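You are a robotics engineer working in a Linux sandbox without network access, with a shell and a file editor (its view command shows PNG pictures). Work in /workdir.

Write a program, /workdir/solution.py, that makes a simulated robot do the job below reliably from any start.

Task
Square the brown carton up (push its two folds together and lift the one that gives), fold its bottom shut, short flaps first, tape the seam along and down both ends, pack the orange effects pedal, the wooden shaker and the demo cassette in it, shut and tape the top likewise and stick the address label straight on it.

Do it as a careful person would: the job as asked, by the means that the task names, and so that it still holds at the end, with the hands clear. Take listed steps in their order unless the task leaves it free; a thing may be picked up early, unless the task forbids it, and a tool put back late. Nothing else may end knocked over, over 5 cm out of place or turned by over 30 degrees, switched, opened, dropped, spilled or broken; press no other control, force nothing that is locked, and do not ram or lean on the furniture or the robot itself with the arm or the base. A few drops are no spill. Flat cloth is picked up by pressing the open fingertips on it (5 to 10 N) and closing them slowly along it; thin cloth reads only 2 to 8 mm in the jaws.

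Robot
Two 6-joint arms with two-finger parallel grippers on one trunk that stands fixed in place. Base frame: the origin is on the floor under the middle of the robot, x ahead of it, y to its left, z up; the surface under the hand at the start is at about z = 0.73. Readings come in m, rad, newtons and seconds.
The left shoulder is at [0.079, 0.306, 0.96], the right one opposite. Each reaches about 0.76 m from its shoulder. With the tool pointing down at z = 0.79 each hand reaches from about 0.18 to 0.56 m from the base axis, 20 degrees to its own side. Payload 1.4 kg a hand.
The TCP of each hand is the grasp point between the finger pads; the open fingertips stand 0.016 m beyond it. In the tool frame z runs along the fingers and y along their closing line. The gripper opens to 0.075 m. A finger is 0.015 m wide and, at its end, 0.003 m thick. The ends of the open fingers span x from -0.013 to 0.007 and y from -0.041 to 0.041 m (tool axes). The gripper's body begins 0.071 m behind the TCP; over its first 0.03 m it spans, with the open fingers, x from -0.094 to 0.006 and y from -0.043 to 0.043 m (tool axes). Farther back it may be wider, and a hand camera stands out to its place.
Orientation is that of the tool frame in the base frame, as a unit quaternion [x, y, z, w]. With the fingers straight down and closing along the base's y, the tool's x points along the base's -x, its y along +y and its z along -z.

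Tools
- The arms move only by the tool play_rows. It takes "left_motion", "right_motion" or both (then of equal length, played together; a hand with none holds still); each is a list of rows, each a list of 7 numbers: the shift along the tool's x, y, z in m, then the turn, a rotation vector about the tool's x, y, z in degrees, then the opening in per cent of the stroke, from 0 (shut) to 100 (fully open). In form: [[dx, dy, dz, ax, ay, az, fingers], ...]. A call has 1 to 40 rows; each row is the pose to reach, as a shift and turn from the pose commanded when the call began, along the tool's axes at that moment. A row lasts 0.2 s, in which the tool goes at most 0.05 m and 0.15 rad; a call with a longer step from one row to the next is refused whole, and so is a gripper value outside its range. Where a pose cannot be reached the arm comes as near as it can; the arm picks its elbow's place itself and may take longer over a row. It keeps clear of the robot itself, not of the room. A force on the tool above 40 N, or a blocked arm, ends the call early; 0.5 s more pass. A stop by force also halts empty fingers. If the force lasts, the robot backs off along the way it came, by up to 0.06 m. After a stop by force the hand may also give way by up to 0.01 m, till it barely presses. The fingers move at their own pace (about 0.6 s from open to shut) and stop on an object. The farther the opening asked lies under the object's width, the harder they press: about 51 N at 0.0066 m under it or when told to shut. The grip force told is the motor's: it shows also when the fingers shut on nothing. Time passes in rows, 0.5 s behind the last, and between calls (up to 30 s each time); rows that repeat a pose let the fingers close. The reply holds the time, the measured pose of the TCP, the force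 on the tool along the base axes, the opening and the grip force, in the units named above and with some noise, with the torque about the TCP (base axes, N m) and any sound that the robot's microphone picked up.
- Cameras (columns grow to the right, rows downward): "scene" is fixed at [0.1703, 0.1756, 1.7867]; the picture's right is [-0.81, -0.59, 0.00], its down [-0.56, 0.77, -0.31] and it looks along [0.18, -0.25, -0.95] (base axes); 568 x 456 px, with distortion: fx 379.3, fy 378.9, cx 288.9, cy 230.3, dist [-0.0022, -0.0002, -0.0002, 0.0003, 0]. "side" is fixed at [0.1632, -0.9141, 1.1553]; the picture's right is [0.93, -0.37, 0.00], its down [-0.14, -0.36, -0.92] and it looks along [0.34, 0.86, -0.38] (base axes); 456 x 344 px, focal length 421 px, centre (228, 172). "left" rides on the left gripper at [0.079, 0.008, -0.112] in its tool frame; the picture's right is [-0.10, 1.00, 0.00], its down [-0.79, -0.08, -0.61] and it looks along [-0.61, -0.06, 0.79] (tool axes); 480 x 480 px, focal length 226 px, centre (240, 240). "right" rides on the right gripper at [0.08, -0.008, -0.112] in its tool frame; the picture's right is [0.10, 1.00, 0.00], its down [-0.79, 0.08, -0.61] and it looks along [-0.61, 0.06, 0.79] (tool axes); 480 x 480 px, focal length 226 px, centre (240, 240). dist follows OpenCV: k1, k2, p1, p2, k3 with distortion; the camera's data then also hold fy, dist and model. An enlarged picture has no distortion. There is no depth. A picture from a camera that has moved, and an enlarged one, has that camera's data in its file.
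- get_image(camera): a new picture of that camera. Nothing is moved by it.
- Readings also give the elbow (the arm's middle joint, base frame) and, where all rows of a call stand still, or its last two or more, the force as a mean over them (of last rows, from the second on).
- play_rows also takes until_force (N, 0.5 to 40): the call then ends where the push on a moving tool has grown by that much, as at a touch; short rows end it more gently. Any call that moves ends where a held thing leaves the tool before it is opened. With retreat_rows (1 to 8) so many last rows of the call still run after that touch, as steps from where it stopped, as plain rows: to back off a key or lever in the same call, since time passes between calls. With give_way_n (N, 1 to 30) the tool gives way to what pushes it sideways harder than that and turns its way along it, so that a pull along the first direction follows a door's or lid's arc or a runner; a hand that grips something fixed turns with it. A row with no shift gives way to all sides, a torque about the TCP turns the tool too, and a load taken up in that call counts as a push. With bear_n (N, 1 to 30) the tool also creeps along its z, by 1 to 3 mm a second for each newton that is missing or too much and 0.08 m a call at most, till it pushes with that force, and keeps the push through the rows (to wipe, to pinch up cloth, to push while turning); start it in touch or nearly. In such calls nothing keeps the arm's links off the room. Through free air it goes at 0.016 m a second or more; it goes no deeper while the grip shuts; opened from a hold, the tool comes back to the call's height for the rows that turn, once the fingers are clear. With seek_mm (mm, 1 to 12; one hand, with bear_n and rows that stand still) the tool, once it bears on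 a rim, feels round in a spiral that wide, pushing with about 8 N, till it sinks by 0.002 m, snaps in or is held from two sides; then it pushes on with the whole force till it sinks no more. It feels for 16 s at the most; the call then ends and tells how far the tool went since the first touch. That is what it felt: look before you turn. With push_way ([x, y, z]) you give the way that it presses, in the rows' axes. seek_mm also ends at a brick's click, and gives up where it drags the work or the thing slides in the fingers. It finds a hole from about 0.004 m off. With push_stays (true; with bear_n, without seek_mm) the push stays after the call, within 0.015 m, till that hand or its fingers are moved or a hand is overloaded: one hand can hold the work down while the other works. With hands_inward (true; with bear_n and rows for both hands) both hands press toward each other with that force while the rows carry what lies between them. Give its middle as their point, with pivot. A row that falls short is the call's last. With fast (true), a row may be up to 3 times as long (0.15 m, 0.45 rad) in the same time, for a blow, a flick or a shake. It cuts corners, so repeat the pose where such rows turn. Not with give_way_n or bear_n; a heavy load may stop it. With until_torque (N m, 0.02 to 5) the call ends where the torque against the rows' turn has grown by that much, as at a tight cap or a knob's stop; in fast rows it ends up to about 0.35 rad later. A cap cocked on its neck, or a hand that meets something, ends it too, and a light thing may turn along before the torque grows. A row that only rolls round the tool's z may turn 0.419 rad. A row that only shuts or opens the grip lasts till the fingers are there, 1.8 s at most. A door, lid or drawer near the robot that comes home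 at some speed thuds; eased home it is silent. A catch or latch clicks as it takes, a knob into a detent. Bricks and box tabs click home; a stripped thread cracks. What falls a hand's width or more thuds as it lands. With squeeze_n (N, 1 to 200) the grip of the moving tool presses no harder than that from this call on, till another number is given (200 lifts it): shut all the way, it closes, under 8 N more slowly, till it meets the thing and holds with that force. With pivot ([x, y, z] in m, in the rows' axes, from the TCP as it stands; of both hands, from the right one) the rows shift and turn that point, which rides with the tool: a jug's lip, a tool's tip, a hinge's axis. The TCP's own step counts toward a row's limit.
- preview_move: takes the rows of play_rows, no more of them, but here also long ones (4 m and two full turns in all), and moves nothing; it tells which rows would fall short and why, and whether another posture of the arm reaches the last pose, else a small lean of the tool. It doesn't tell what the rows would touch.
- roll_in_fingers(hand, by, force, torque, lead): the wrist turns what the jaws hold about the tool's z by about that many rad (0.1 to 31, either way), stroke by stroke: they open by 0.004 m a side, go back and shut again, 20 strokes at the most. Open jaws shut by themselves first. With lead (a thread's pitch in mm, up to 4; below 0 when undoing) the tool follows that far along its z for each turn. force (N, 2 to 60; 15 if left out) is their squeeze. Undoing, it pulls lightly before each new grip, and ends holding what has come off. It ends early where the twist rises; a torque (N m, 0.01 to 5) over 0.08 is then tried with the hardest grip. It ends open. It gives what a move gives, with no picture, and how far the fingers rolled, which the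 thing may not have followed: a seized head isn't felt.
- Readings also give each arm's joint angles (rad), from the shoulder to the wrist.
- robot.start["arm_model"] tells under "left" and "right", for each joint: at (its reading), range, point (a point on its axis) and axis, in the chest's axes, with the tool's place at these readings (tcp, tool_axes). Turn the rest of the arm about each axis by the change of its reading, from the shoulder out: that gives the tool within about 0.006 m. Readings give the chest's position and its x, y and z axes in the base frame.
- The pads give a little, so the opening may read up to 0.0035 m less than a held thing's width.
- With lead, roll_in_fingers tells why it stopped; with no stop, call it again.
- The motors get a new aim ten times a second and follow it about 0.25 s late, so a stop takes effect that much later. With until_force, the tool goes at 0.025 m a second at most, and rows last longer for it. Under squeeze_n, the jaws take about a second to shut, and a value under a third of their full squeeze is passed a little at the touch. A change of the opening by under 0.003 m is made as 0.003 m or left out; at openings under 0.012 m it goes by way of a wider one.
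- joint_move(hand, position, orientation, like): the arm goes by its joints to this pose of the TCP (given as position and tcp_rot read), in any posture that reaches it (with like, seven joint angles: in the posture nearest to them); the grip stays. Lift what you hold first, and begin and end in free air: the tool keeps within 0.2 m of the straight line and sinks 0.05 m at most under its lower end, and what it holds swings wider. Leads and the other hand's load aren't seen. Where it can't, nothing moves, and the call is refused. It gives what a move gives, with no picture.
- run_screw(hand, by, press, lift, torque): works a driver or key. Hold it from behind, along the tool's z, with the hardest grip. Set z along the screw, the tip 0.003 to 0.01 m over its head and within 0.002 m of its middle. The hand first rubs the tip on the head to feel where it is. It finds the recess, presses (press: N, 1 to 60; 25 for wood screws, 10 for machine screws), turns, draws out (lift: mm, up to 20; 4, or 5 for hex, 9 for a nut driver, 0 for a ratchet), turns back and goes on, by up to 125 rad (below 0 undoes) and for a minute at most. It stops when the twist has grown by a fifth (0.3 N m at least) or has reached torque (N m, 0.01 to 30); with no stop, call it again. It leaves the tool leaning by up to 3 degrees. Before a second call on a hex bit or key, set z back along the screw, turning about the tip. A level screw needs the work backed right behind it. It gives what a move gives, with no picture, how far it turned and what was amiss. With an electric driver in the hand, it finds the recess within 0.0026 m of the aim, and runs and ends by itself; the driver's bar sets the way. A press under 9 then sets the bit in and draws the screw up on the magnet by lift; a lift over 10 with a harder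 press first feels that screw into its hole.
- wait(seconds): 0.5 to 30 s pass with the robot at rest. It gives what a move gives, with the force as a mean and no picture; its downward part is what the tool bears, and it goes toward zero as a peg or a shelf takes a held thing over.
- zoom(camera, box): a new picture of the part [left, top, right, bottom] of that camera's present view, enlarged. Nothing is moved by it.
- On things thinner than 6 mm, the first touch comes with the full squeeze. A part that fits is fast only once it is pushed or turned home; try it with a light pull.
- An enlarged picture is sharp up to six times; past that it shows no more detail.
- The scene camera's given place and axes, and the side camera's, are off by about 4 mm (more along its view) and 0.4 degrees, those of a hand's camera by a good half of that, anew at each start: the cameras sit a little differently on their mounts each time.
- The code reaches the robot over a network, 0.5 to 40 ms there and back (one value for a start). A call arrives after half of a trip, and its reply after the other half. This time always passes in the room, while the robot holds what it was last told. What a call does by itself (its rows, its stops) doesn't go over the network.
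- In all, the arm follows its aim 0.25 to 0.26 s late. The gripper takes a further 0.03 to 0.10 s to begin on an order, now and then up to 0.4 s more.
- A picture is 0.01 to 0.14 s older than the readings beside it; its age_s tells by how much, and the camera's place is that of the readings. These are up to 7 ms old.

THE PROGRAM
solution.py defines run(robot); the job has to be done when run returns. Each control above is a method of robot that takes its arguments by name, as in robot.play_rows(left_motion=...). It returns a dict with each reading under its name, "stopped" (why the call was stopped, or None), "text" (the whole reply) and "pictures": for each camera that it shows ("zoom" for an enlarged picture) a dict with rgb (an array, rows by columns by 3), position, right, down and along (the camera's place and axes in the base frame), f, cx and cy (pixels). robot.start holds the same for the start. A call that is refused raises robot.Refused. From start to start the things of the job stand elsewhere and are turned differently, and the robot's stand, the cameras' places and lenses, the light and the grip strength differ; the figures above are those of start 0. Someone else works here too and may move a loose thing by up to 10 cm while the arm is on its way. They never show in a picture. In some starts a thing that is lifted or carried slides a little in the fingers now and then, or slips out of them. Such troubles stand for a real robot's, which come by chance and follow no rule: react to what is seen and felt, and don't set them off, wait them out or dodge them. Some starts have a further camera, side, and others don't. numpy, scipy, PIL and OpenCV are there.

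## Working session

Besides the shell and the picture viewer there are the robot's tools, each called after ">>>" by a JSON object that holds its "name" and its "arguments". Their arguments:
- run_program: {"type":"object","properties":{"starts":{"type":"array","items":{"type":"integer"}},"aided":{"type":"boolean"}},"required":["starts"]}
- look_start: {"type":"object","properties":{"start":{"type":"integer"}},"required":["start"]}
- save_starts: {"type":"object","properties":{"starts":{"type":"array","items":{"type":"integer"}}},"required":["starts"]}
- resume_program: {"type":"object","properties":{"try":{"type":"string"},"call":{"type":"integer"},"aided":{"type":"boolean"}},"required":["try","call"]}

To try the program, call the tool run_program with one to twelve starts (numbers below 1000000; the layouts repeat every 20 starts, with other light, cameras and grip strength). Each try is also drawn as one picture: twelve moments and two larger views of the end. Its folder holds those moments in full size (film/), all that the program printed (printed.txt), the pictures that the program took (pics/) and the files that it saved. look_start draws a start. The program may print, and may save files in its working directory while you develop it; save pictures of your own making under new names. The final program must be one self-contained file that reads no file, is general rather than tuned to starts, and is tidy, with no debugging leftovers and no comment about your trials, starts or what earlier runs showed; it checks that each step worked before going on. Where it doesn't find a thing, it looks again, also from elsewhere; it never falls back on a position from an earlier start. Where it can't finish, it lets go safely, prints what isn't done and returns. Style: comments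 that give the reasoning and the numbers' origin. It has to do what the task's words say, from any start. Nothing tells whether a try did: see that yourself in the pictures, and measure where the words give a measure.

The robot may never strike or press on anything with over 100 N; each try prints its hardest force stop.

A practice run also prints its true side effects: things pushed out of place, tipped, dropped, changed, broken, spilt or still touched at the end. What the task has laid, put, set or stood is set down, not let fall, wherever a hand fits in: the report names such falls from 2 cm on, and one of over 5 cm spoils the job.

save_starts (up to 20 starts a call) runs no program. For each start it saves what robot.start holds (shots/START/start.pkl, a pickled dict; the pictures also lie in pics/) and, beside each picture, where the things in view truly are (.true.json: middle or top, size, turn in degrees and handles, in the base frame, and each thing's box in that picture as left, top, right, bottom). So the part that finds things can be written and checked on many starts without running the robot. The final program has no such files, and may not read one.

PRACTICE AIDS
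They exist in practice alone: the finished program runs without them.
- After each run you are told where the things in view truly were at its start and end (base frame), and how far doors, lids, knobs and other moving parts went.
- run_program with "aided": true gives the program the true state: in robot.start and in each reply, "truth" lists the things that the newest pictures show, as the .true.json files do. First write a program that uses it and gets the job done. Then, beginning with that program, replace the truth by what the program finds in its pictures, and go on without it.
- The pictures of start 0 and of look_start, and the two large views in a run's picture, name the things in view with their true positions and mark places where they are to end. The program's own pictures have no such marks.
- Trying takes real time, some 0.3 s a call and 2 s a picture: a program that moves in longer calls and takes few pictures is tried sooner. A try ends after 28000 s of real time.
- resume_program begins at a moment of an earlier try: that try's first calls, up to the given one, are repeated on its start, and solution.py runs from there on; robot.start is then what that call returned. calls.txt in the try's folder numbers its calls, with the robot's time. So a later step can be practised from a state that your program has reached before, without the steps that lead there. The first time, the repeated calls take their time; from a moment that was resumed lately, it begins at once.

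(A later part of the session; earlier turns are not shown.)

```bash
cd /workdir; cat src/j_handle.py
```

```text
from h_survey import *

LOOSE = ("effects pedal", "shaker", "cassette", "tape gun")
GUN_WEIGHT, GUN_MIDDLE = 4.3, vec(0.025, 0, 0.029)  # N, as the arm feels it; where that acts in the gun's frame

# The things go across the carton, where the short flaps don't sweep: the low ones on the bottom flaps and the cassette
# upright between them. For each: its place along the carton, the floor's height there, the grasp's depth.
STOWAGE = {"effects pedal": (0.046, 0.0073, 0.016), "shaker": (-0.028, 0.0073, 0.019), "cassette": (0.011, 0.0033, 0.0243)}
# The deepest the fingertips get: the camera's bracket is then 6 mm over the near flap, the gripper 9 mm from the far one.
STOW_TIP, STOW_LEAN = vec(0, -0.04, 0.049), 5.0


def comfort(ease):
    """The worth of an ease: it falls steeply under a quarter (5 degrees to a joint's stop, or 8 mm of room)."""
    return np.minimum(4 * ease, 0.8 + 0.8 * ease)


def gun_grasp(camera=1, lean=15.0):
    """On the handle near the roll, deep enough for the pads to bear the gun's moment; camera 1 is toward the roller."""
    along = xyz(sin(lean), 0, -cos(lean))
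    return Pose(vec(-0.055, -0.017, 0.029) + 0.006 * along, aim(along, xyz(camera, 0, 0)))


def pinches(thing, along, bite, lean, side, across):
    """Grasps from above across a thing's width: the tool in its frame once held and when coming to it, and the liking.

    A lean along the thing leaves the pads flat on it. With a lean across it, which reaches farther, the one pad meets
    the upper edge and the other fingertip the face below; shutting then tips the thing.
    """
    width, height = 2 * thing.blocks[0].half[1], thing.hulls[0][:, 2].max()
    slant, way = np.abs(across), np.sign(across)
    lowest = height - 0.004 - 0.012 * sin(slant)  # under the top, for the lower fingertip when still open
    bite = np.minimum(bite, lowest * cos(slant) - width * sin(slant))
    held = tipped(xyz(along, 0, height - bite), aim(xyz(side * sin(lean), 0, -cos(lean)), xyz(side, 0, 0)))
    edge, gap = xyz(0, way * width / 2, height), (width + bite * sin(slant)) / cos(slant)
    coming = Pose(edge, turn(vec(1, 0, 0), across)) * Pose(xyz(0, -way * (gap - width) / 2, 0) - edge) * held
    keep = (bite > 0.008) & (gap < 0.05)
    return held[keep], coming[keep], -slant[keep] / 40


def grasps(thing):
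    """The ways to take a thing in order to lay it elsewhere, in the form that `pinches` gives."""
    if thing.name == "tape gun":
        camera, lean, across = grid((-1, 1), (30, 15, 0, -15, -30), (0, -15, 15))
        tools = gun_grasp(camera, lean)
        coming = Pose(tools.p + np.outer(np.abs(sin(across)), 0.015 * UP), turn(vec(1, 0, 0), across) @ tools.R)
        return tools, coming, -np.abs(lean - 15) / 100 - np.abs(across) / 15
    held, coming, liking = pinches(thing, 0.0, 0.025, *grid((0, -15, 15, -30, 30, -45, 45), (-1, 1), np.arange(-40, 41, 10)))
    # The jaws may also come askew: shutting turns a light thing into line.
    k, askew = grid(np.arange(len(liking)), (0, -30, 30))
    return held[k], Pose(R=turn(UP, askew)) * coming[k], liking[k] - np.abs(askew) / 40


def uses(thing):
    """The grasps in which the right hand can work with the gun or pack a thing."""
    if thing.name == "tape gun":
        # Only with its camera toward the roller can the wrist follow the gun round the carton.
        tools = Pose.stack([gun_grasp()])
        return tools, tools, vec(0)
    _, floor, bite = STOWAGE[thing.name]
    length, height = 2 * thing.blocks[0].half[0], thing.hulls[0][:, 2].max()
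    # The hand can't reach the carton's floor. So a low thing is held by one end, at a slant that lets the other touch it.
    lean = STOW_LEAN - np.arcsin(np.clip((STOW_TIP[2] + bite - height - floor) / (length - 0.019), 0, 1)) / DEG
    side, across = grid((-1, 1), np.arange(-30, 31, 10) if thing.name == "cassette" else [0])
    return pinches(thing, side * (length / 2 - 0.019), bite, lean, side, across)


class Handler(Surveyor):
    """Touching, taking and putting down."""

    def __init__(self, robot):
        super().__init__(robot)
        self.held = {}  # hand: (thing, the tool in the thing's frame)
        self.zone, self.site = [], []  # the room that the work on the carton will need, and the carton standing there
        self.checked = None  # a thing that has just been seen to lie where it did
        self.least_ease = 0.0  # that a plan must have; the models of arms and things are a few millimetres too large

    def travel(self, hand, goal, obstacles, speed=0.24):
        """Rows count from the robot's last command. Where a stop has left that unsure, the hand's place tells it."""
        command = self.bearing_load(hand, self.pose(hand)) if hand in self.held else self.pose(hand)
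        far, angle = command.gap(self.cmd[hand])
        if far > 0.012 or angle > 0.09:
            log("resync", hand, round(far, 3), round(angle, 2))  #D
            self.cmd[hand] = command
        super().travel(hand, goal, obstacles, speed)

    def reach(self, hand, goal, opening):
        """Take an empty hand to a pose. Its jaws open only there, where the room for that is known."""
        if opening < self.grip[hand]:
            self.move({hand: [opening]}, squeeze_n=200)
        self.travel(hand, goal, self.obstacles())
        if opening > self.grip[hand]:
            self.move({hand: [opening]}, squeeze_n=200)

    def arm_at(self, hand, poses, opening=None):
        """The balls that an arm fills at one or more poses."""
        return arm_balls(self.arm[hand], self.arm[hand].solve(poses)[0], self.carried(hand, opening)).reshape(-1, 4)

    def make_way(self, hand, poses):
        """Park the other hand if it is near the room that this one needs at these poses."""
        other, room = HANDS[hand == "left"], Cloud("work", self.arm_at(hand, poses, 0.075))
        if clearance(self.arm_at(other, self.pose(other)), [room]) < 0.06:
            self.park(other, self.obstacles() + [room])

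    def pressing(self, hand, pose, force, most=LAG):
        """The command for fingertips that are at `pose` and exert `force`, or as much of it as keeps the lag allowed."""
        arm, tip = self.arm[hand], pose(0, 0, TIP)
        lag = np.linalg.norm(arm.pushing(pose, (force, tip)).p - pose.p, axis=-1, keepdims=True)
        return arm.pushing(pose, (force * most / np.maximum(lag, most), tip))

    def tip(self, hand):
        return self.pose(hand)(0, 0, TIP)

    def settle(self, hand, pose, command=None):
        """Go to a pose in free air, and take out the 2 to 4 mm that the joints' friction leaves."""
        self.glide({hand: command or pose}, speed=0.08, hold=1)
        for _ in range(2):
            miss = pose.p - self.pose(hand).p
            if np.linalg.norm(miss) < 0.0015:
                break
            self.glide({hand: self.cmd[hand].moved(np.clip(miss, -0.008, 0.008))}, hold=1)

    def land(self, hand, pose):
        """Set the fingertips down on what should lie at `pose`; returns how much higher it does."""
        for depth in (0.01, 0.018, 0.028):  # the arm gives about 2 mm to a newton
            if self.move({hand: pose.moved(-depth * UP)}, speed=0.04) or self.force(hand)[2] > 3:
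                break
        return (self.tip(hand) - pose(0, 0, TIP))[2]

    def fixed(self):
        return self.obstacles(self.carton, *(self.things[name] for name in LOOSE))[1:]

    def rate(self, stations, far):
        """The ease of each of several plans; a station is (hand, its pose in each plan, opening, what it works on)."""
        return np.min([np.minimum(self.ease(hand, poses, far, [BENCH_TOP] + near, opening), 1.0)
                       for hand, poses, opening, near in stations], 0)

    def styles_for(self, stations, count, liking):
        """For each of `count` plans, the style that suits one hand best; stations(plans, styles) gives its poses."""
        plan, style = grid(np.arange(count), np.arange(len(liking)))
        own = stations(plan, style)
        ease = self.rate(own, self.fixed())
        roomy = self.rate(own, self.obstacles(self.carton)[1:]) > np.minimum(0.3, ease - 0.01)
        return (comfort(ease) + liking[style] + 0.8 * roomy).reshape(count, -1).argmax(1)

    def loose(self):
        return sorted((thing for thing in self.on_bench() if thing.name in LOOSE), key=lambda thing: -thing.bother)

    def passing(self, far, berth, stations, swept=None, which=slice(None)):
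        """The ease with which each of several plans passes these obstacles.

        `swept` holds sets of balls that the carton or the gun goes through: one for each plan, or `which` tells the plans' sets.
        """
        ease = self.rate(stations, far)
        return ease if swept is None else np.minimum(ease, (clearance(swept, far)[which] - berth) / 0.03)

    def judge(self, *plans):
        """The worth of each of several plans: its ease, less the bother of the loose things that would have to give way."""
        alone = self.passing(self.fixed() + self.trunk, 0.0, *plans)
        each = np.array([alone] + [self.passing(thing.solid(), thing.berth, *plans) for thing in self.loose()])
        blocking = each < np.minimum(0.3, alone)
        ease = np.where(blocking, 1, each).min(0)
        return comfort(ease) - np.r_[0, [thing.bother for thing in self.loose()]] @ blocking, ease

    def room_for(self, stations, k, swept=None, which=slice(None)):
        """All that plan k goes through, as obstacles."""
        room = [Cloud("arms", np.vstack([self.arm_at(hand, poses[k], opening) for hand, poses, opening, _ in stations]))]
        return room if swept is None else room + [Cloud("swept", swept[np.arange(len(swept))[which][k]])]

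    @staticmethod
    def gap_to(keep_off, thing, balls):
        """The gap between a thing, given as balls, and the room that some work needs."""
        return np.min([clearance(balls, [room]) - thing.berth * (room.name == "swept") for room in keep_off], 0)

    def arrange(self, stations, liking, *swept):
        """Choose one of the plans for some work on the carton, and put aside the loose things that are in its way."""
        worth, ease = self.judge(stations, *swept)
        for _ in range(4):
            k = int((worth + liking).argmax())
            log("arrange", k, round(ease[k], 2), round(worth[k], 2), [round(float(self.rate([(h, p[k], w, n)], self.fixed())), 2) for h, p, w, n in stations])  #D
            if ease[k] < self.least_ease:
                break
            # Out of the way of the work to come, or at least of that at hand; else a plan that needs less of its place.
            room = self.room_for(stations, k, *swept)
            for thing in self.loose():
                if not (self.put_aside(thing, room + self.zone) or self.put_aside(thing, room)):
                    passing = self.passing(thing.solid(), thing.berth / 2, stations, *swept)
                    if passing[k] < self.least_ease:
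                        worth[passing < passing[k] + 0.25] -= 9
                        break
            else:
                return k
        raise Cramped("there is no room for the hands")

    def can_take(self, hand, thing, poses, obstacles=None):
        """The ease of coming to a thing at these poses, or of leaving it."""
        stations = [(hand, pose, self.opening_for(thing), []) for pose in (poses, poses * Pose(-0.06 * UP))]
        return self.rate(stations, (obstacles or self.obstacles(thing))[1:])

    def ways_to_take(self, hand, thing, choices=None, *but):
        """(score, tool in the thing's frame, tool in the base frame) of the grasps that this hand has room for."""
        tools, coming, liking = choices or grasps(thing)
        poses = thing.frame * coming
        ease = self.can_take(hand, thing, poses, self.obstacles(thing, *but))
        scores = np.minimum(3 * ease, 0.8 + ease) + liking
        return [(scores[k], tools[k], poses[k]) for k in np.argsort(-scores) if ease[k] > 0.08 + self.least_ease]

    @staticmethod
    def opening_for(thing):
        return 0.054 if thing.name == "tape gun" else 0.068

    def confirm(self, hand, thing):
        """See with a hand's camera whether a thing still lies where it did; if not, it is looked for anew.

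        That camera may be off by a centimetre, or see too little: once the scene camera has overruled it, it isn't asked.
        """
        if self.checked is thing:
            self.checked = None
            return True
        before, others = thing.frame, [hull for other in self.on_bench(thing) for hull in other.shape()]
        place, match = thing.fit([self.look(hand)], place_of(before), others, (0.008, 0.008, 5))
        far, angle = before.gap(flat_pose(*place))
        log("confirm", thing.name, round(match, 2), np.round((place - place_of(before)) * (1000, 1000, 1), 1))  #D
        if match > 0.5 and far < 0.012 and angle < 6 * DEG:
            return True
        if thing is self.carton:
            self.track()
        else:
            self.find(thing)
        self.checked = thing if before.gap(thing.frame)[0] < 0.004 else None
        return False

    def take(self, hand, thing, tool, pose):
        """Grasp a thing at `pose` and lift it a little. False if it has been moved or wasn't caught."""
        above = pose * Pose(-0.06 * UP)
        self.make_way(hand, Pose.stack([pose, above]))
        self.reach(hand, above, self.opening_for(thing))
        self.settle(hand, above)
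        if not self.confirm(hand, thing):
            return False
        self.move({hand: self.cmd[hand] * Pose(0.06 * UP)}, speed=0.08, hold=1)
        self.move({hand: [0.0]}, hold=4, squeeze_n=200)
        self.held[hand] = (thing, tool)
        self.load[hand] = placed(np.vstack([block.balls(min(block.half.min(), 0.016)) for block in thing.blocks]), tool.inv())
        self.last_seen, thing.frame = thing.frame, None
        self.move({hand: self.bearing_load(hand, pose.moved(0.03 * UP))}, speed=0.06, hold=1)
        self.check_hold(hand)
        log(now(self), "taken", thing.name, hand, self.width(hand), np.round(thing.blocks and self.last_seen.inv().R @ pose.R[:, 2], 2))  #D
        return True

    def bearing_load(self, hand, pose, *loads):
        """The command for a hand that holds something; only the gun is heavy enough to bend the arm."""
        thing, tool = self.held[hand]
        weight = GUN_WEIGHT if thing.name == "tape gun" else 0.5
        return self.arm[hand].pushing(pose, (weight * UP, (pose * tool.inv())(GUN_MIDDLE)), *loads)

    def check_hold(self, hand):
        if self.width(hand) < 0.01:
            raise Slipped(f"the {self.held[hand][0].name} is not in the hand")

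    def let_go(self, hand, frame):
        thing, _ = self.held.pop(hand)
        thing.frame, self.load[hand] = frame, np.zeros((0, 4))

    def put(self, hand, frame):
        """Set what a hand holds down on the bench."""
        thing, tool = self.held[hand]
        pose = frame * tool
        self.make_way(hand, pose)
        self.travel(hand, self.bearing_load(hand, pose.moved(0.035 * UP)), self.obstacles(), speed=0.15)
        self.check_hold(hand)
        self.settle(hand, pose.moved(0.012 * UP), self.bearing_load(hand, pose.moved(0.012 * UP)))
        self.move({hand: pose.moved(-0.004 * UP)}, speed=0.04, hold=1)
        self.move({hand: [self.opening_for(thing)]}, hold=3)
        self.let_go(hand, frame)
        self.glide({hand: pose * Pose(-0.06 * UP)}, speed=0.1)

    def put_back(self, hand):
        """Set what a hand holds down where it was taken, or else at the nearest place that the hand has room at."""
        (thing, tool), frame = self.held[hand], self.last_seen
        if self.ease(hand, frame * tool, self.obstacles()[1:]) < 0:
            frames = self.free_places(thing, [])
            ease = self.ease(hand, frames * tool, self.obstacles()[1:])
            frame = frames[int((np.minimum(ease, 0.5) - np.linalg.norm(frames.p - frame.p, axis=1)).argmax())]
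        self.put(hand, frame)

    def free_places(self, thing, keep_off):
        """Frames, on a 2 cm grid, where a thing lies well on the bench and has room around it."""
        frames = flat_pose(*grid(np.arange(0.2, 0.7, 0.02), np.arange(-0.72, 0.32, 0.02), np.arange(-90, 91, 15)))
        middle = frames(thing.blocks[-1 if len(thing.blocks) == 1 else 1].frame.p)
        frames = frames[(self.ground.depth(middle) > 0.06) & (self.ground.depth(frames(np.vstack(thing.hulls))).min(-1) > 0)
                        & (self.trunk[0].distance(middle + 0.06 * UP) > 0.05)]
        return frames[self.has_room(thing, frames, keep_off)]

    def has_room(self, thing, frames, keep_off=()):
        shell = np.vstack([balls for block in thing.blocks for balls in (block.balls(0.025), sized(block.corners(), 0.0))])
        balls = placed(shell, frames)
        free = clearance(balls, self.obstacles(thing)[1:] + self.trunk) > 0.008
        if keep_off:
            free[free] = self.gap_to(keep_off, thing, balls[free]) > 0.014
        return free

    def shift(self, thing, frames, liking, hands=HANDS):
        """Move a thing to one of these frames, as one hand can do best; again if it slips or is moved."""
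        liking = liking + 0.6 * self.in_sight(frames(np.vstack(thing.hulls))).all(-1)
        for _ in range(4):
            plans = []
            for hand in hands:
                for score, tool, pose in self.ways_to_take(hand, thing)[:8]:
                    reach = np.flatnonzero(self.arm[hand].solve(frames * tool)[1] > 0.1)
                    reach = reach[np.argsort(-liking[reach])[:150]]
                    if len(reach):
                        ease = self.can_take(hand, thing, frames[reach] * tool)
                        total = np.where(ease > 0.03 + self.least_ease, np.minimum(3 * ease, 1.2) + liking[reach], -np.inf)
                        plans.append((score + total.max(), hand, tool, pose, frames[reach[total.argmax()]]))
            if max([plan[0] for plan in plans], default=-np.inf) == -np.inf:
                raise Cramped(f"the {thing.name} can't be moved")
            score, hand, tool, pose, frame = max(plans, key=lambda plan: plan[0])
            log("shift", thing.name, hand, round(score, 2), place_of(thing.frame), place_of(frame))  #D
            try:
                if not self.take(hand, thing, tool, pose):
                    continue
                self.put(hand, frame)
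            except Slipped:
                self.lost(hand)
                continue
            self.park(hand, self.obstacles(), np.vstack(thing.shape()))
            return self.find(thing)
        raise Failed(f"the {thing.name} could not be moved")

    def fetch(self, thing, choices):
        """Take a thing in the right hand by one of these grasps; where it lies ill for that, it is first laid elsewhere."""
        for _ in range(5):
            ways = self.ways_to_take("right", thing, choices)
            if not ways:
                try:
                    self.lay_ready(thing, choices)
                except Cramped:
                    if self.ways_to_take("right", thing):
                        raise
                    self.lay_ready(thing, grasps(thing))  # first to where the right hand gets at it at all
                continue
            try:
                if self.take("right", thing, *ways[0][1:]):
                    return
            except Slipped:
                self.lost("right")
        raise Failed(f"the {thing.name} could not be taken")

    def lay_ready(self, thing, choices):
        frames = self.free_places(thing, self.zone if thing.name == "tape gun" else [])
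        ease = self.handiness(thing, frames, choices)
        self.shift(thing, frames[ease > 0.3], (ease + self.nearness(thing, frames))[ease > 0.3])

    def handiness(self, thing, frames, choices, more=()):
        """For each frame: the ease with which the right hand could take a thing there by an upright one of these grasps."""
        tools, _, liking = choices
        best = np.full(len(frames.p), -1.0)
        for k in np.flatnonzero(liking == 0):
            reach = np.flatnonzero(self.arm["right"].solve(frames * tools[k])[1] > 0.1)
            if len(reach):
                best[reach] = np.maximum(best[reach], self.can_take("right", thing, frames[reach] * tools[k], self.obstacles(thing) + list(more)))
        return best

    def lost(self, hand):
        """After a slip: free the hand and find the thing again."""
        thing, tool = self.held[hand]
        below = place_of(self.pose(hand) * tool.inv())
        self.let_go(hand, flat_pose(*below))
        self.glide({hand: [0.075, self.pose(hand).moved(0.04 * UP)]}, speed=0.1)
        self.find(thing)

    def put_aside(self, thing, keep_off):
        """If a thing is in the way, lay it elsewhere: nearby, and best where it is handy. False if there is no such place."""
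        if self.gap_to(keep_off, thing, np.vstack([block.balls(0.004) for block in thing.solid()])) < 0.005:
            frames = self.free_places(thing, keep_off)
            neighbours = [block for other in self.loose() if other is not thing for block in other.solid()]
            apart = np.minimum(clearance(placed(thing.blocks[0].balls(0.015), frames), neighbours), 0.05)  # room for the jaws
            handy = np.interp(self.handiness(thing, frames, uses(thing), self.site), (0, 0.4, 0.9), (0, 1.2, 1.7))
            try:
                self.shift(thing, frames, self.nearness(thing, frames) + handy + 10 * apart)
            except Cramped:
                return False
        return True

    @staticmethod
    def nearness(thing, frames):
        return -3 * np.linalg.norm(frames.p - thing.frame.p, axis=1)
```

>>> {"name": "run_program", "arguments": {"starts": [56,40,72,83,85,66,90,75,77,78,79,96], "aided": true}}

```text
start 56: the program ran to its end; ended at 1142 s after 778 calls; force stops 0; side effects: none; picture: runs/114_start56/film.png
truly, at the start (base frame, m): brown carton middle [0.292, -0.272, 0.732], turned -58.0 degrees; orange effects pedal middle [0.363, 0.024, 0.749], turned 142.0 degrees; brown carton inside top [0.254, -0.296, 0.808], turned -58.0 degrees; wooden shaker middle [0.2, 0.025, 0.748], turned 0.0 degrees; demo cassette middle [0.511, -0.192, 0.765], turned -98.0 degrees; address label middle [0.468, -0.037, 0.805], turned -97.0 degrees; woofer middle [0.265, 0.315, 0.759], turned -90.0 degrees; brown carton left bottom flap middle [0.204, -0.291, 0.738], turned to 0.0 degrees (shut 90.0, open 0.0); brown carton left wall middle [0.276, -0.247, 0.738], turned to 2.0 degrees (shut 90.0, open 0.0); brass thumb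 nut middle [0.3, 0.413, 0.737], turned -90.0 degrees; brown carton front bottom flap middle [0.216, -0.319, 0.732], turned to 0.0 degrees (shut 90.0, open 0.0); brass thumb nut middle [0.245, 0.413, 0.737], turned -90.0 degrees; plywood frame middle [0.44, 0.335, 0.742], turned 0.0 degrees; brown carton left top flap middle [0.349, -0.202, 0.738], turned to 0.0 degrees (shut 90.0, open 0.0); brown carton front top flap middle [0.368, -0.226, 0.732], turned to 0.0 degrees (shut 90.0, open 0.0); brown carton back wall middle [0.371, -0.4, 0.741], turned to 178.0 degrees (shut 90.0, open 0.0)
truly, at the end (base frame, m): brown carton middle [0.464, -0.219, 0.782], turned -62.0 degrees; orange effects pedal middle [0.409, -0.3, 0.757], turned 119.0 degrees; brown carton inside top [0.396, -0.255, 0.738], turned -62.0 degrees; wooden shaker middle [0.167, 0.028, 0.748], turned 28.0 degrees; demo cassette middle [0.282, 0.119, 0.765], turned 149.0 degrees; address label middle [0.468, -0.037, 0.805], turned -97.0 degrees; woofer ring middle [0.265, 0.195, 0.735], turned -90.0 degrees; woofer middle [0.265, 0.315, 0.759], turned -90.0 degrees; brown carton left top flap middle [0.347, -0.163, 0.867], turned to -1.2 degrees (shut 90.0, open 0.0); red tape gun middle [0.297, -0.597, 0.759], turned 44.0 degrees; brown carton left wall middle [0.347, -0.164, 0.782], turned to 87.4 degrees (shut 90.0, open 0.0); grey baffle middle [0.44, 0.188, 0.741], turned 0.0 degrees; brass thumb nut middle [0.245, 0.413, 0.737], turned -90.0 degrees; brass thumb nut middle [0.3, 0.413, 0.737], turned -90.0 degrees; brown carton back top flap middle [0.332, -0.297, 0.871], turned to 0.3 degrees (shut 90.0, open 0.0); label feeder middle [0.494, -0.04, 0.767], turned -97.0 degrees
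truly, parts that move: brown carton left bottom flap turns from 90 (shut) to 0 (open) degrees: 0 at the start, 0 to 169.6 on the way, 91.5 at the end; brown carton left wall turns from 90 (shut) to 0 (open) degrees: 2 at the start, 2 to 135 on the way, 87.4 at the end; brown carton front bottom flap turns from 90 (shut) to 0 (open) degrees: 0 at the start, 0 to 90.4 on the way, 90.1 at the end; brown carton left top flap turns from 90 (shut) to 0 (open) degrees: 0 at the start, -1.2 to 13.1 on the way, -1.2 at the end; brown carton front top flap turns from 90 (shut) to 0 (open) degrees: 0 at the start, -0.8 to 3.8 on the way, -0.8 at the end; brown carton back wall turns from 90 (shut) to 0 (open) degrees: 178 at the start, 45 to 178 on the way, 92.6 at the end; brown carton back bottom flap turns from 90 (shut) to 0 (open) degrees: 0 at the start, -5 to 90.3 on the way, 90 at the end; brown carton right bottom flap turns from 90 (shut) to 0 (open) degrees: -0 at the start, -0 to 138.7 on the way, 89.7 at the end

start 40: the program ran to its end; ended at 1793 s after 983 calls; force stops 1, the hardest at 40 N; side effects: pk gun on the floor; picture: runs/114_start40/film.png
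truly, at the start (base frame, m): brown carton middle [0.436, -0.219, 0.732], turned -69.0 degrees; orange effects pedal middle [0.396, -0.019, 0.749], turned 48.0 degrees; brown carton inside top [0.394, -0.234, 0.808], turned -69.0 degrees; wooden shaker middle [0.445, 0.092, 0.748], turned -69.0 degrees; demo cassette middle [0.648, -0.266, 0.765], turned -70.0 degrees; address label middle [0.6, 0.052, 0.805], turned -88.0 degrees; woofer middle [0.365, 0.365, 0.759], turned -90.0 degrees; brass thumb nut middle [0.345, 0.463, 0.737], turned -90.0 degrees; brass thumb nut middle [0.4, 0.463, 0.737], turned -90.0 degrees; brown carton front bottom flap middle [0.353, -0.25, 0.732], turned to 0.0 degrees (shut 90.0, open 0.0); brown carton left bottom flap middle [0.346, -0.22, 0.738], turned to 0.0 degrees (shut 90.0, open 0.0); woofer ring middle [0.365, 0.245, 0.735], turned -90.0 degrees; brown carton back bottom flap middle [0.405, -0.39, 0.741], turned to 0.0 degrees (shut 90.0, open 0.0); brown carton left wall middle [0.425, -0.19, 0.738], turned to 2.0 degrees (shut 90.0, open 0.0); brown carton right bottom flap middle [0.42, -0.417, 0.734], turned to -0.0 degrees (shut 90.0, open 0.0); brown carton back wall middle [0.489, -0.359, 0.741], turned to 178.0 degrees (shut 90.0, open 0.0)
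truly, at the end (base frame, m): brown carton middle [0.496, -0.103, 0.782], turned -50.0 degrees; orange effects pedal middle [0.456, -0.197, 0.757], turned -49.0 degrees; brown carton inside top [0.437, -0.152, 0.738], turned -50.0 degrees; wooden shaker middle [0.419, -0.145, 0.754], turned -48.0 degrees; demo cassette middle [0.44, -0.166, 0.768], turned 41.0 degrees; address label middle [0.6, 0.052, 0.805], turned -88.0 degrees; woofer middle [0.365, 0.365, 0.759], turned -90.0 degrees; woofer ring middle [0.365, 0.245, 0.735], turned -90.0 degrees; brass thumb nut middle [0.345, 0.463, 0.737], turned -90.0 degrees; brown carton back top flap middle [0.412, -0.182, 0.833], turned to 89.9 degrees (shut 90.0, open 0.0); brass thumb nut middle [0.4, 0.463, 0.737], turned -90.0 degrees; brown carton back wall middle [0.382, -0.206, 0.782], turned to 92.6 degrees (shut 90.0, open 0.0); brown carton right top flap middle [0.482, -0.208, 0.829], turned to 89.7 degrees (shut 90.0, open 0.0); brown carton left top flap middle [0.396, -0.1, 0.825], turned to 96.4 degrees (shut 90.0, open 0.0); plywood frame middle [0.54, 0.385, 0.742], turned 0.0 degrees; grey baffle middle [0.54, 0.238, 0.741], turned 0.0 degrees
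truly, parts that move: brown carton front bottom flap turns from 90 (shut) to 0 (open) degrees: 0 at the start, -2.7 to 90.5 on the way, 90 at the end; brown carton left bottom flap turns from 90 (shut) to 0 (open) degrees: 0 at the start, 0 to 170.6 on the way, 89.7 at the end; brown carton back bottom flap turns from 90 (shut) to 0 (open) degrees: 0 at the start, -2.9 to 90.3 on the way, 90 at the end; brown carton left wall turns from 90 (shut) to 0 (open) degrees: 2 at the start, 2 to 135 on the way, 87.4 at the end; brown carton right bottom flap turns from 90 (shut) to 0 (open) degrees: -0 at the start, -0 to 141.1 on the way, 89.7 at the end; brown carton back wall turns from 90 (shut) to 0 (open) degrees: 178 at the start, 45 to 178 on the way, 92.6 at the end; brown carton left top flap turns from 90 (shut) to 0 (open) degrees: 0 at the start, 0 to 170.3 on the way, 96.4 at the end; brown carton front top flap turns from 90 (shut) to 0 (open) degrees: 0 at the start, -0.5 to 90.3 on the way, 90 at the end

start 72: the program ran to its end; ended at 1285 s after 739 calls; force stops 0; side effects: none; picture: runs/114_start72/film.png
truly, at the start (base frame, m): brown carton middle [0.478, -0.008, 0.732], turned -123.0 degrees; orange effects pedal middle [0.617, -0.136, 0.749], turned 33.0 degrees; brown carton inside top [0.441, 0.016, 0.808], turned -123.0 degrees; wooden shaker middle [0.561, 0.253, 0.748], turned -28.0 degrees; demo cassette middle [0.53, -0.227, 0.765], turned -114.0 degrees; address label middle [0.646, 0.128, 0.805], turned -152.0 degrees; brown carton back bottom flap middle [0.322, -0.085, 0.741], turned to 0.0 degrees (shut 90.0, open 0.0); brown carton back wall middle [0.396, -0.133, 0.741], turned to 178.0 degrees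 (shut 90.0, open 0.0); brown carton left bottom flap middle [0.424, 0.064, 0.738], turned to 0.0 degrees (shut 90.0, open 0.0); brown carton back top flap middle [0.47, -0.182, 0.741], turned to 0.0 degrees (shut 90.0, open 0.0); brown carton front bottom flap middle [0.404, 0.041, 0.732], turned to 0.0 degrees (shut 90.0, open 0.0); brown carton left wall middle [0.495, 0.017, 0.738], turned to 2.0 degrees (shut 90.0, open 0.0); red tape gun middle [0.267, -0.332, 0.759], turned -45.0 degrees; brown carton front top flap middle [0.552, -0.057, 0.732], turned to 0.0 degrees (shut 90.0, open 0.0); brown carton left top flap middle [0.566, -0.029, 0.738], turned to 0.0 degrees (shut 90.0, open 0.0); label feeder middle [0.658, 0.105, 0.767], turned -152.0 degrees
truly, at the end (base frame, m): brown carton middle [0.484, -0.097, 0.782], turned -58.0 degrees; orange effects pedal middle [0.424, -0.182, 0.757], turned 125.0 degrees; brown carton inside top [0.419, -0.138, 0.738], turned -58.0 degrees; wooden shaker middle [0.399, -0.126, 0.754], turned -57.0 degrees; demo cassette middle [0.421, -0.147, 0.768], turned 33.0 degrees; address label middle [0.388, -0.151, 0.835], turned -148.0 degrees; red tape gun middle [0.297, -0.311, 0.759], turned -46.0 degrees; brown carton back top flap middle [0.387, -0.159, 0.833], turned to 90.1 degrees (shut 90.0, open 0.0); brown carton back wall middle [0.355, -0.18, 0.782], turned to 90.6 degrees (shut 90.0, open 0.0); brown carton right top flap middle [0.456, -0.197, 0.829], turned to 89.9 degrees (shut 90.0, open 0.0); brown carton right wall middle [0.476, -0.229, 0.782], turned to 89.4 degrees (shut 90.0, open 0.0); brown carton left top flap middle [0.383, -0.08, 0.826], turned to 94.3 degrees (shut 90.0, open 0.0); brown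 carton front top flap middle [0.452, -0.117, 0.833], turned to 90.2 degrees (shut 90.0, open 0.0); brown carton back bottom flap middle [0.387, -0.159, 0.732], turned to 90.0 degrees (shut 90.0, open 0.0); brown carton left wall middle [0.362, -0.048, 0.782], turned to 89.4 degrees (shut 90.0, open 0.0); brown carton left bottom flap middle [0.383, -0.08, 0.735], turned to 89.7 degrees (shut 90.0, open 0.0)
truly, parts that move: brown carton back bottom flap turns from 90 (shut) to 0 (open) degrees: 0 at the start, -3.7 to 90.3 on the way, 90 at the end; brown carton back wall turns from 90 (shut) to 0 (open) degrees: 178 at the start, 45 to 178 on the way, 90.6 at the end; brown carton left bottom flap turns from 90 (shut) to 0 (open) degrees: 0 at the start, 0 to 168.3 on the way, 89.7 at the end; brown carton back top flap turns from 90 (shut) to 0 (open) degrees: 0 at the start, -3.7 to 90.6 on the way, 90.1 at the end; brown carton front bottom flap turns from 90 (shut) to 0 (open) degrees: 0 at the start, -2.4 to 90.4 on the way, 90 at the end; brown carton left wall turns from 90 (shut) to 0 (open) degrees: 2 at the start, 2 to 135 on the way, 89.4 at the end; brown carton front top flap turns from 90 (shut) to 0 (open) degrees: 0 at the start, -0.8 to 90.3 on the way, 90.2 at the end; brown carton left top flap turns from 90 (shut) to 0 (open) degrees: 0 at the start, 0 to 169.6 on the way, 94.3 at the end

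start 83: the program ran to its end; ended at 994 s after 547 calls; force stops 0; side effects: none; picture: runs/114_start83/film.png
truly, at the start (base frame, m): brown carton middle [0.425, -0.185, 0.732], turned -90.0 degrees; orange effects pedal middle [0.465, 0.059, 0.749], turned 99.0 degrees; brown carton inside top [0.38, -0.185, 0.808], turned -90.0 degrees; wooden shaker middle [0.466, -0.027, 0.748], turned 109.0 degrees; demo cassette middle [0.61, -0.137, 0.765], turned -70.0 degrees; address label middle [0.582, 0.065, 0.805], turned -83.0 degrees; woofer middle [0.365, 0.365, 0.759], turned -90.0 degrees; brass thumb nut middle [0.345, 0.463, 0.737], turned -90.0 degrees; brass thumb nut middle [0.4, 0.463, 0.737], turned -90.0 degrees; brown carton front bottom flap middle [0.336, -0.185, 0.732], turned to 0.0 degrees (shut 90.0, open 0.0); brown carton left bottom flap middle [0.34, -0.155, 0.738], turned to 0.0 degrees (shut 90.0, open 0.0); brown carton back bottom flap middle [0.336, -0.335, 0.741], turned to 0.0 degrees (shut 90.0, open 0.0); woofer ring middle [0.365, 0.245, 0.735], turned -90.0 degrees; brown carton left wall middle [0.425, -0.155, 0.738], turned to 2.0 degrees (shut 90.0, open 0.0); brown carton right bottom flap middle [0.34, -0.365, 0.734], turned to -0.0 degrees (shut 90.0, open 0.0); brown carton back wall middle [0.425, -0.335, 0.741], turned to 178.0 degrees (shut 90.0, open 0.0)
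truly, at the end (base frame, m): brown carton middle [0.333, -0.257, 0.856], turned -62.0 degrees; orange effects pedal middle [0.465, 0.059, 0.749], turned 99.0 degrees; brown carton inside top [0.4, -0.221, 0.901], turned -62.0 degrees; wooden shaker middle [0.466, -0.027, 0.748], turned 109.0 degrees; demo cassette middle [0.61, -0.137, 0.765], turned -70.0 degrees; address label middle [0.582, 0.065, 0.805], turned -83.0 degrees; red tape gun middle [0.571, -0.657, 0.768], turned 99.0 degrees; brown carton right wall middle [0.451, -0.315, 0.856], turned to 89.4 degrees (shut 90.0, open 0.0); brown carton right top flap middle [0.451, -0.315, 0.772], turned to 1.4 degrees (shut 90.0, open 0.0); brown carton right bottom flap middle [0.433, -0.282, 0.905], turned to 87.2 degrees (shut 90.0, open 0.0); woofer middle [0.365, 0.365, 0.759], turned -90.0 degrees; brass thumb nut middle [0.345, 0.463, 0.737], turned -90.0 degrees; brown carton front bottom flap middle [0.359, -0.243, 0.931], turned to 50.4 degrees (shut 90.0, open 0.0); brown carton front top flap middle [0.333, -0.257, 0.768], turned to 1.1 degrees (shut 90.0, open 0.0); brown carton back bottom flap middle [0.444, -0.199, 0.933], turned to 46.8 degrees (shut 90.0, open 0.0); brown carton back wall middle [0.469, -0.185, 0.856], turned to 90.6 degrees (shut 90.0, open 0.0)
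truly, parts that move: brown carton front bottom flap turns from 90 (shut) to 0 (open) degrees: 0 at the start, -1.2 to 90.3 on the way, 50.4 at the end; brown carton left bottom flap turns from 90 (shut) to 0 (open) degrees: 0 at the start, 0 to 167.5 on the way, 93.7 at the end; brown carton back bottom flap turns from 90 (shut) to 0 (open) degrees: 0 at the start, -3 to 90.3 on the way, 46.8 at the end; brown carton left wall turns from 90 (shut) to 0 (open) degrees: 2 at the start, 2 to 135 on the way, 89.4 at the end; brown carton right bottom flap turns from 90 (shut) to 0 (open) degrees: -0 at the start, -0 to 133.2 on the way, 87.2 at the end; brown carton back wall turns from 90 (shut) to 0 (open) degrees: 178 at the start, 45 to 178 on the way, 90.6 at the end; brown carton right wall turns from 90 (shut) to 0 (open) degrees: 2 at the start, 2 to 135 on the way, 89.4 at the end; brown carton left top flap turns from 90 (shut) to 0 (open) degrees: 0 at the start, 0 to 0.2 on the way, 0.2 at the end

start 85: the program ran to its end; ended at 1249 s after 712 calls; force stops 0; side effects: none; picture: runs/114_start85/film.png
truly, at the start (base frame, m): brown carton middle [0.475, -0.085, 0.732], turned -90.0 degrees; orange effects pedal middle [0.336, 0.144, 0.749], turned 178.0 degrees; brown carton inside top [0.43, -0.085, 0.808], turned -90.0 degrees; wooden shaker middle [0.465, 0.149, 0.748], turned -112.0 degrees; demo cassette middle [0.665, -0.16, 0.765], turned -88.0 degrees; address label middle [0.6, 0.155, 0.805], turned -90.0 degrees; brown carton back bottom flap middle [0.386, -0.235, 0.741], turned to 0.0 degrees (shut 90.0, open 0.0); brown carton front bottom flap middle [0.386, -0.085, 0.732], turned to 0.0 degrees (shut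 90.0, open 0.0); brown carton back wall middle [0.475, -0.235, 0.741], turned to 178.0 degrees (shut 90.0, open 0.0); brown carton left bottom flap middle [0.39, -0.055, 0.738], turned to 0.0 degrees (shut 90.0, open 0.0); brown carton left wall middle [0.475, -0.055, 0.738], turned to 2.0 degrees (shut 90.0, open 0.0); brown carton back top flap middle [0.564, -0.235, 0.741], turned to 0.0 degrees (shut 90.0, open 0.0); woofer ring middle [0.415, 0.345, 0.735], turned -90.0 degrees; brown carton front top flap middle [0.564, -0.085, 0.732], turned to 0.0 degrees (shut 90.0, open 0.0); brown carton left top flap middle [0.56, -0.055, 0.738], turned to 0.0 degrees (shut 90.0, open 0.0); label feeder middle [0.626, 0.155, 0.767], turned -90.0 degrees
truly, at the end (base frame, m): brown carton middle [0.506, -0.118, 0.782], turned -47.0 degrees; orange effects pedal middle [0.466, -0.217, 0.757], turned 132.0 degrees; brown carton inside top [0.45, -0.169, 0.738], turned -47.0 degrees; wooden shaker middle [0.428, -0.165, 0.754], turned 134.0 degrees; demo cassette middle [0.454, -0.18, 0.768], turned 43.0 degrees; address label middle [0.43, -0.187, 0.835], turned -138.0 degrees; woofer ring middle [0.415, 0.345, 0.735], turned -90.0 degrees; woofer middle [0.415, 0.465, 0.759], turned -90.0 degrees; grey baffle middle [0.59, 0.338, 0.741], turned 0.0 degrees; label feeder middle [0.626, 0.155, 0.767], turned -90.0 degrees; plywood frame middle [0.59, 0.485, 0.742], turned 0.0 degrees; brown carton back top flap middle [0.424, -0.198, 0.833], turned to 90.0 degrees (shut 90.0, open 0.0); brown carton back wall middle [0.395, -0.224, 0.782], turned to 91.5 degrees (shut 90.0, open 0.0); brown carton right top flap middle [0.497, -0.222, 0.829], turned to 89.9 degrees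 (shut 90.0, open 0.0); brown carton left top flap middle [0.405, -0.12, 0.826], turned to 94.1 degrees (shut 90.0, open 0.0); red tape gun middle [0.521, -0.47, 0.759], turned 9.0 degrees
truly, parts that move: brown carton back bottom flap turns from 90 (shut) to 0 (open) degrees: 0 at the start, -3.9 to 90.3 on the way, 90 at the end; brown carton front bottom flap turns from 90 (shut) to 0 (open) degrees: 0 at the start, -0.3 to 90.4 on the way, 90 at the end; brown carton back wall turns from 90 (shut) to 0 (open) degrees: 178 at the start, 45 to 178 on the way, 91.5 at the end; brown carton left bottom flap turns from 90 (shut) to 0 (open) degrees: 0 at the start, 0 to 167.9 on the way, 89.7 at the end; brown carton left wall turns from 90 (shut) to 0 (open) degrees: 2 at the start, 2 to 135 on the way, 88.5 at the end; brown carton back top flap turns from 90 (shut) to 0 (open) degrees: 0 at the start, -3.1 to 90.4 on the way, 90 at the end; brown carton front top flap turns from 90 (shut) to 0 (open) degrees: 0 at the start, -2.1 to 90.3 on the way, 90.2 at the end; brown carton left top flap turns from 90 (shut) to 0 (open) degrees: 0 at the start, 0 to 168.6 on the way, 94.1 at the end

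start 66: the program ran to its end; ended at 1162 s after 639 calls; force stops 0; side effects: none; picture: runs/114_start66/film.png
truly, at the start (base frame, m): brown carton middle [0.387, -0.152, 0.732], turned -118.0 degrees; orange effects pedal middle [0.282, 0.041, 0.749], turned -116.0 degrees; brown carton inside top [0.347, -0.131, 0.808], turned -118.0 degrees; wooden shaker middle [0.301, 0.171, 0.748], turned 129.0 degrees; demo cassette middle [0.56, -0.266, 0.765], turned -91.0 degrees; address label middle [0.473, 0.094, 0.805], turned -119.0 degrees; brown carton back wall middle [0.317, -0.284, 0.741], turned to 178.0 degrees (shut 90.0, open 0.0); brown carton back bottom flap middle [0.238, -0.243, 0.741], turned to 0.0 degrees (shut 90.0, open 0.0); brown carton right bottom flap middle [0.228, -0.271, 0.734], turned to -0.0 degrees (shut 90.0, open 0.0); brown carton back top flap middle [0.396, -0.326, 0.741], turned to 0.0 degrees (shut 90.0, open 0.0); brown carton front bottom flap middle [0.308, -0.11, 0.732], turned to 0.0 degrees (shut 90.0, open 0.0); brown carton left wall middle [0.401, -0.125, 0.738], turned to 2.0 degrees (shut 90.0, open 0.0); brown carton left bottom flap middle [0.325, -0.085, 0.738], turned to 0.0 degrees (shut 90.0, open 0.0); brown carton front top flap middle [0.465, -0.193, 0.732], turned to 0.0 degrees (shut 90.0, open 0.0); brown carton left top flap middle [0.476, -0.164, 0.738], turned to 0.0 degrees (shut 90.0, open 0.0); label feeder middle [0.496, 0.081, 0.767], turned -119.0 degrees
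truly, at the end (base frame, m): brown carton middle [0.485, -0.152, 0.782], turned -54.0 degrees; orange effects pedal middle [0.436, -0.241, 0.757], turned 128.0 degrees; brown carton inside top [0.422, -0.197, 0.738], turned -54.0 degrees; wooden shaker middle [0.403, -0.187, 0.754], turned 127.0 degrees; demo cassette middle [0.425, -0.208, 0.768], turned -143.0 degrees; address label middle [0.396, -0.211, 0.835], turned -143.0 degrees; woofer ring middle [0.315, 0.295, 0.735], turned -90.0 degrees; woofer middle [0.315, 0.415, 0.759], turned -90.0 degrees; grey baffle middle [0.49, 0.288, 0.741], turned 0.0 degrees; plywood frame middle [0.49, 0.435, 0.742], turned 0.0 degrees; label feeder middle [0.496, 0.081, 0.767], turned -119.0 degrees; brown carton back wall middle [0.362, -0.244, 0.782], turned to 91.2 degrees (shut 90.0, open 0.0); brown carton back top flap middle [0.393, -0.222, 0.833], turned to 90.1 degrees (shut 90.0, open 0.0); red tape gun middle [0.434, -0.484, 0.759], turned 20.0 degrees; speaker back panel middle [0.47, 0.615, 0.788], turned -90.0 degrees; brown carton right top flap middle [0.463, -0.254, 0.829], turned to 89.9 degrees (shut 90.0, open 0.0)
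truly, parts that move: brown carton back wall turns from 90 (shut) to 0 (open) degrees: 178 at the start, 45 to 178 on the way, 91.2 at the end; brown carton back bottom flap turns from 90 (shut) to 0 (open) degrees: 0 at the start, -2.8 to 90.3 on the way, 90 at the end; brown carton right bottom flap turns from 90 (shut) to 0 (open) degrees: -0 at the start, -0 to 138.5 on the way, 89.7 at the end; brown carton back top flap turns from 90 (shut) to 0 (open) degrees: 0 at the start, -3.3 to 90.5 on the way, 90.1 at the end; brown carton front bottom flap turns from 90 (shut) to 0 (open) degrees: 0 at the start, -0.6 to 90.4 on the way, 90 at the end; brown carton left wall turns from 90 (shut) to 0 (open) degrees: 2 at the start, 2 to 135 on the way, 88.8 at the end; brown carton left bottom flap turns from 90 (shut) to 0 (open) degrees: 0 at the start, 0 to 168.6 on the way, 89.7 at the end; brown carton front top flap turns from 90 (shut) to 0 (open) degrees: 0 at the start, -4.5 to 90.3 on the way, 90.2 at the end

start 90: the program ran to its end; ended at 1179 s after 671 calls; force stops 0; side effects: none; picture: runs/114_start90/film.png
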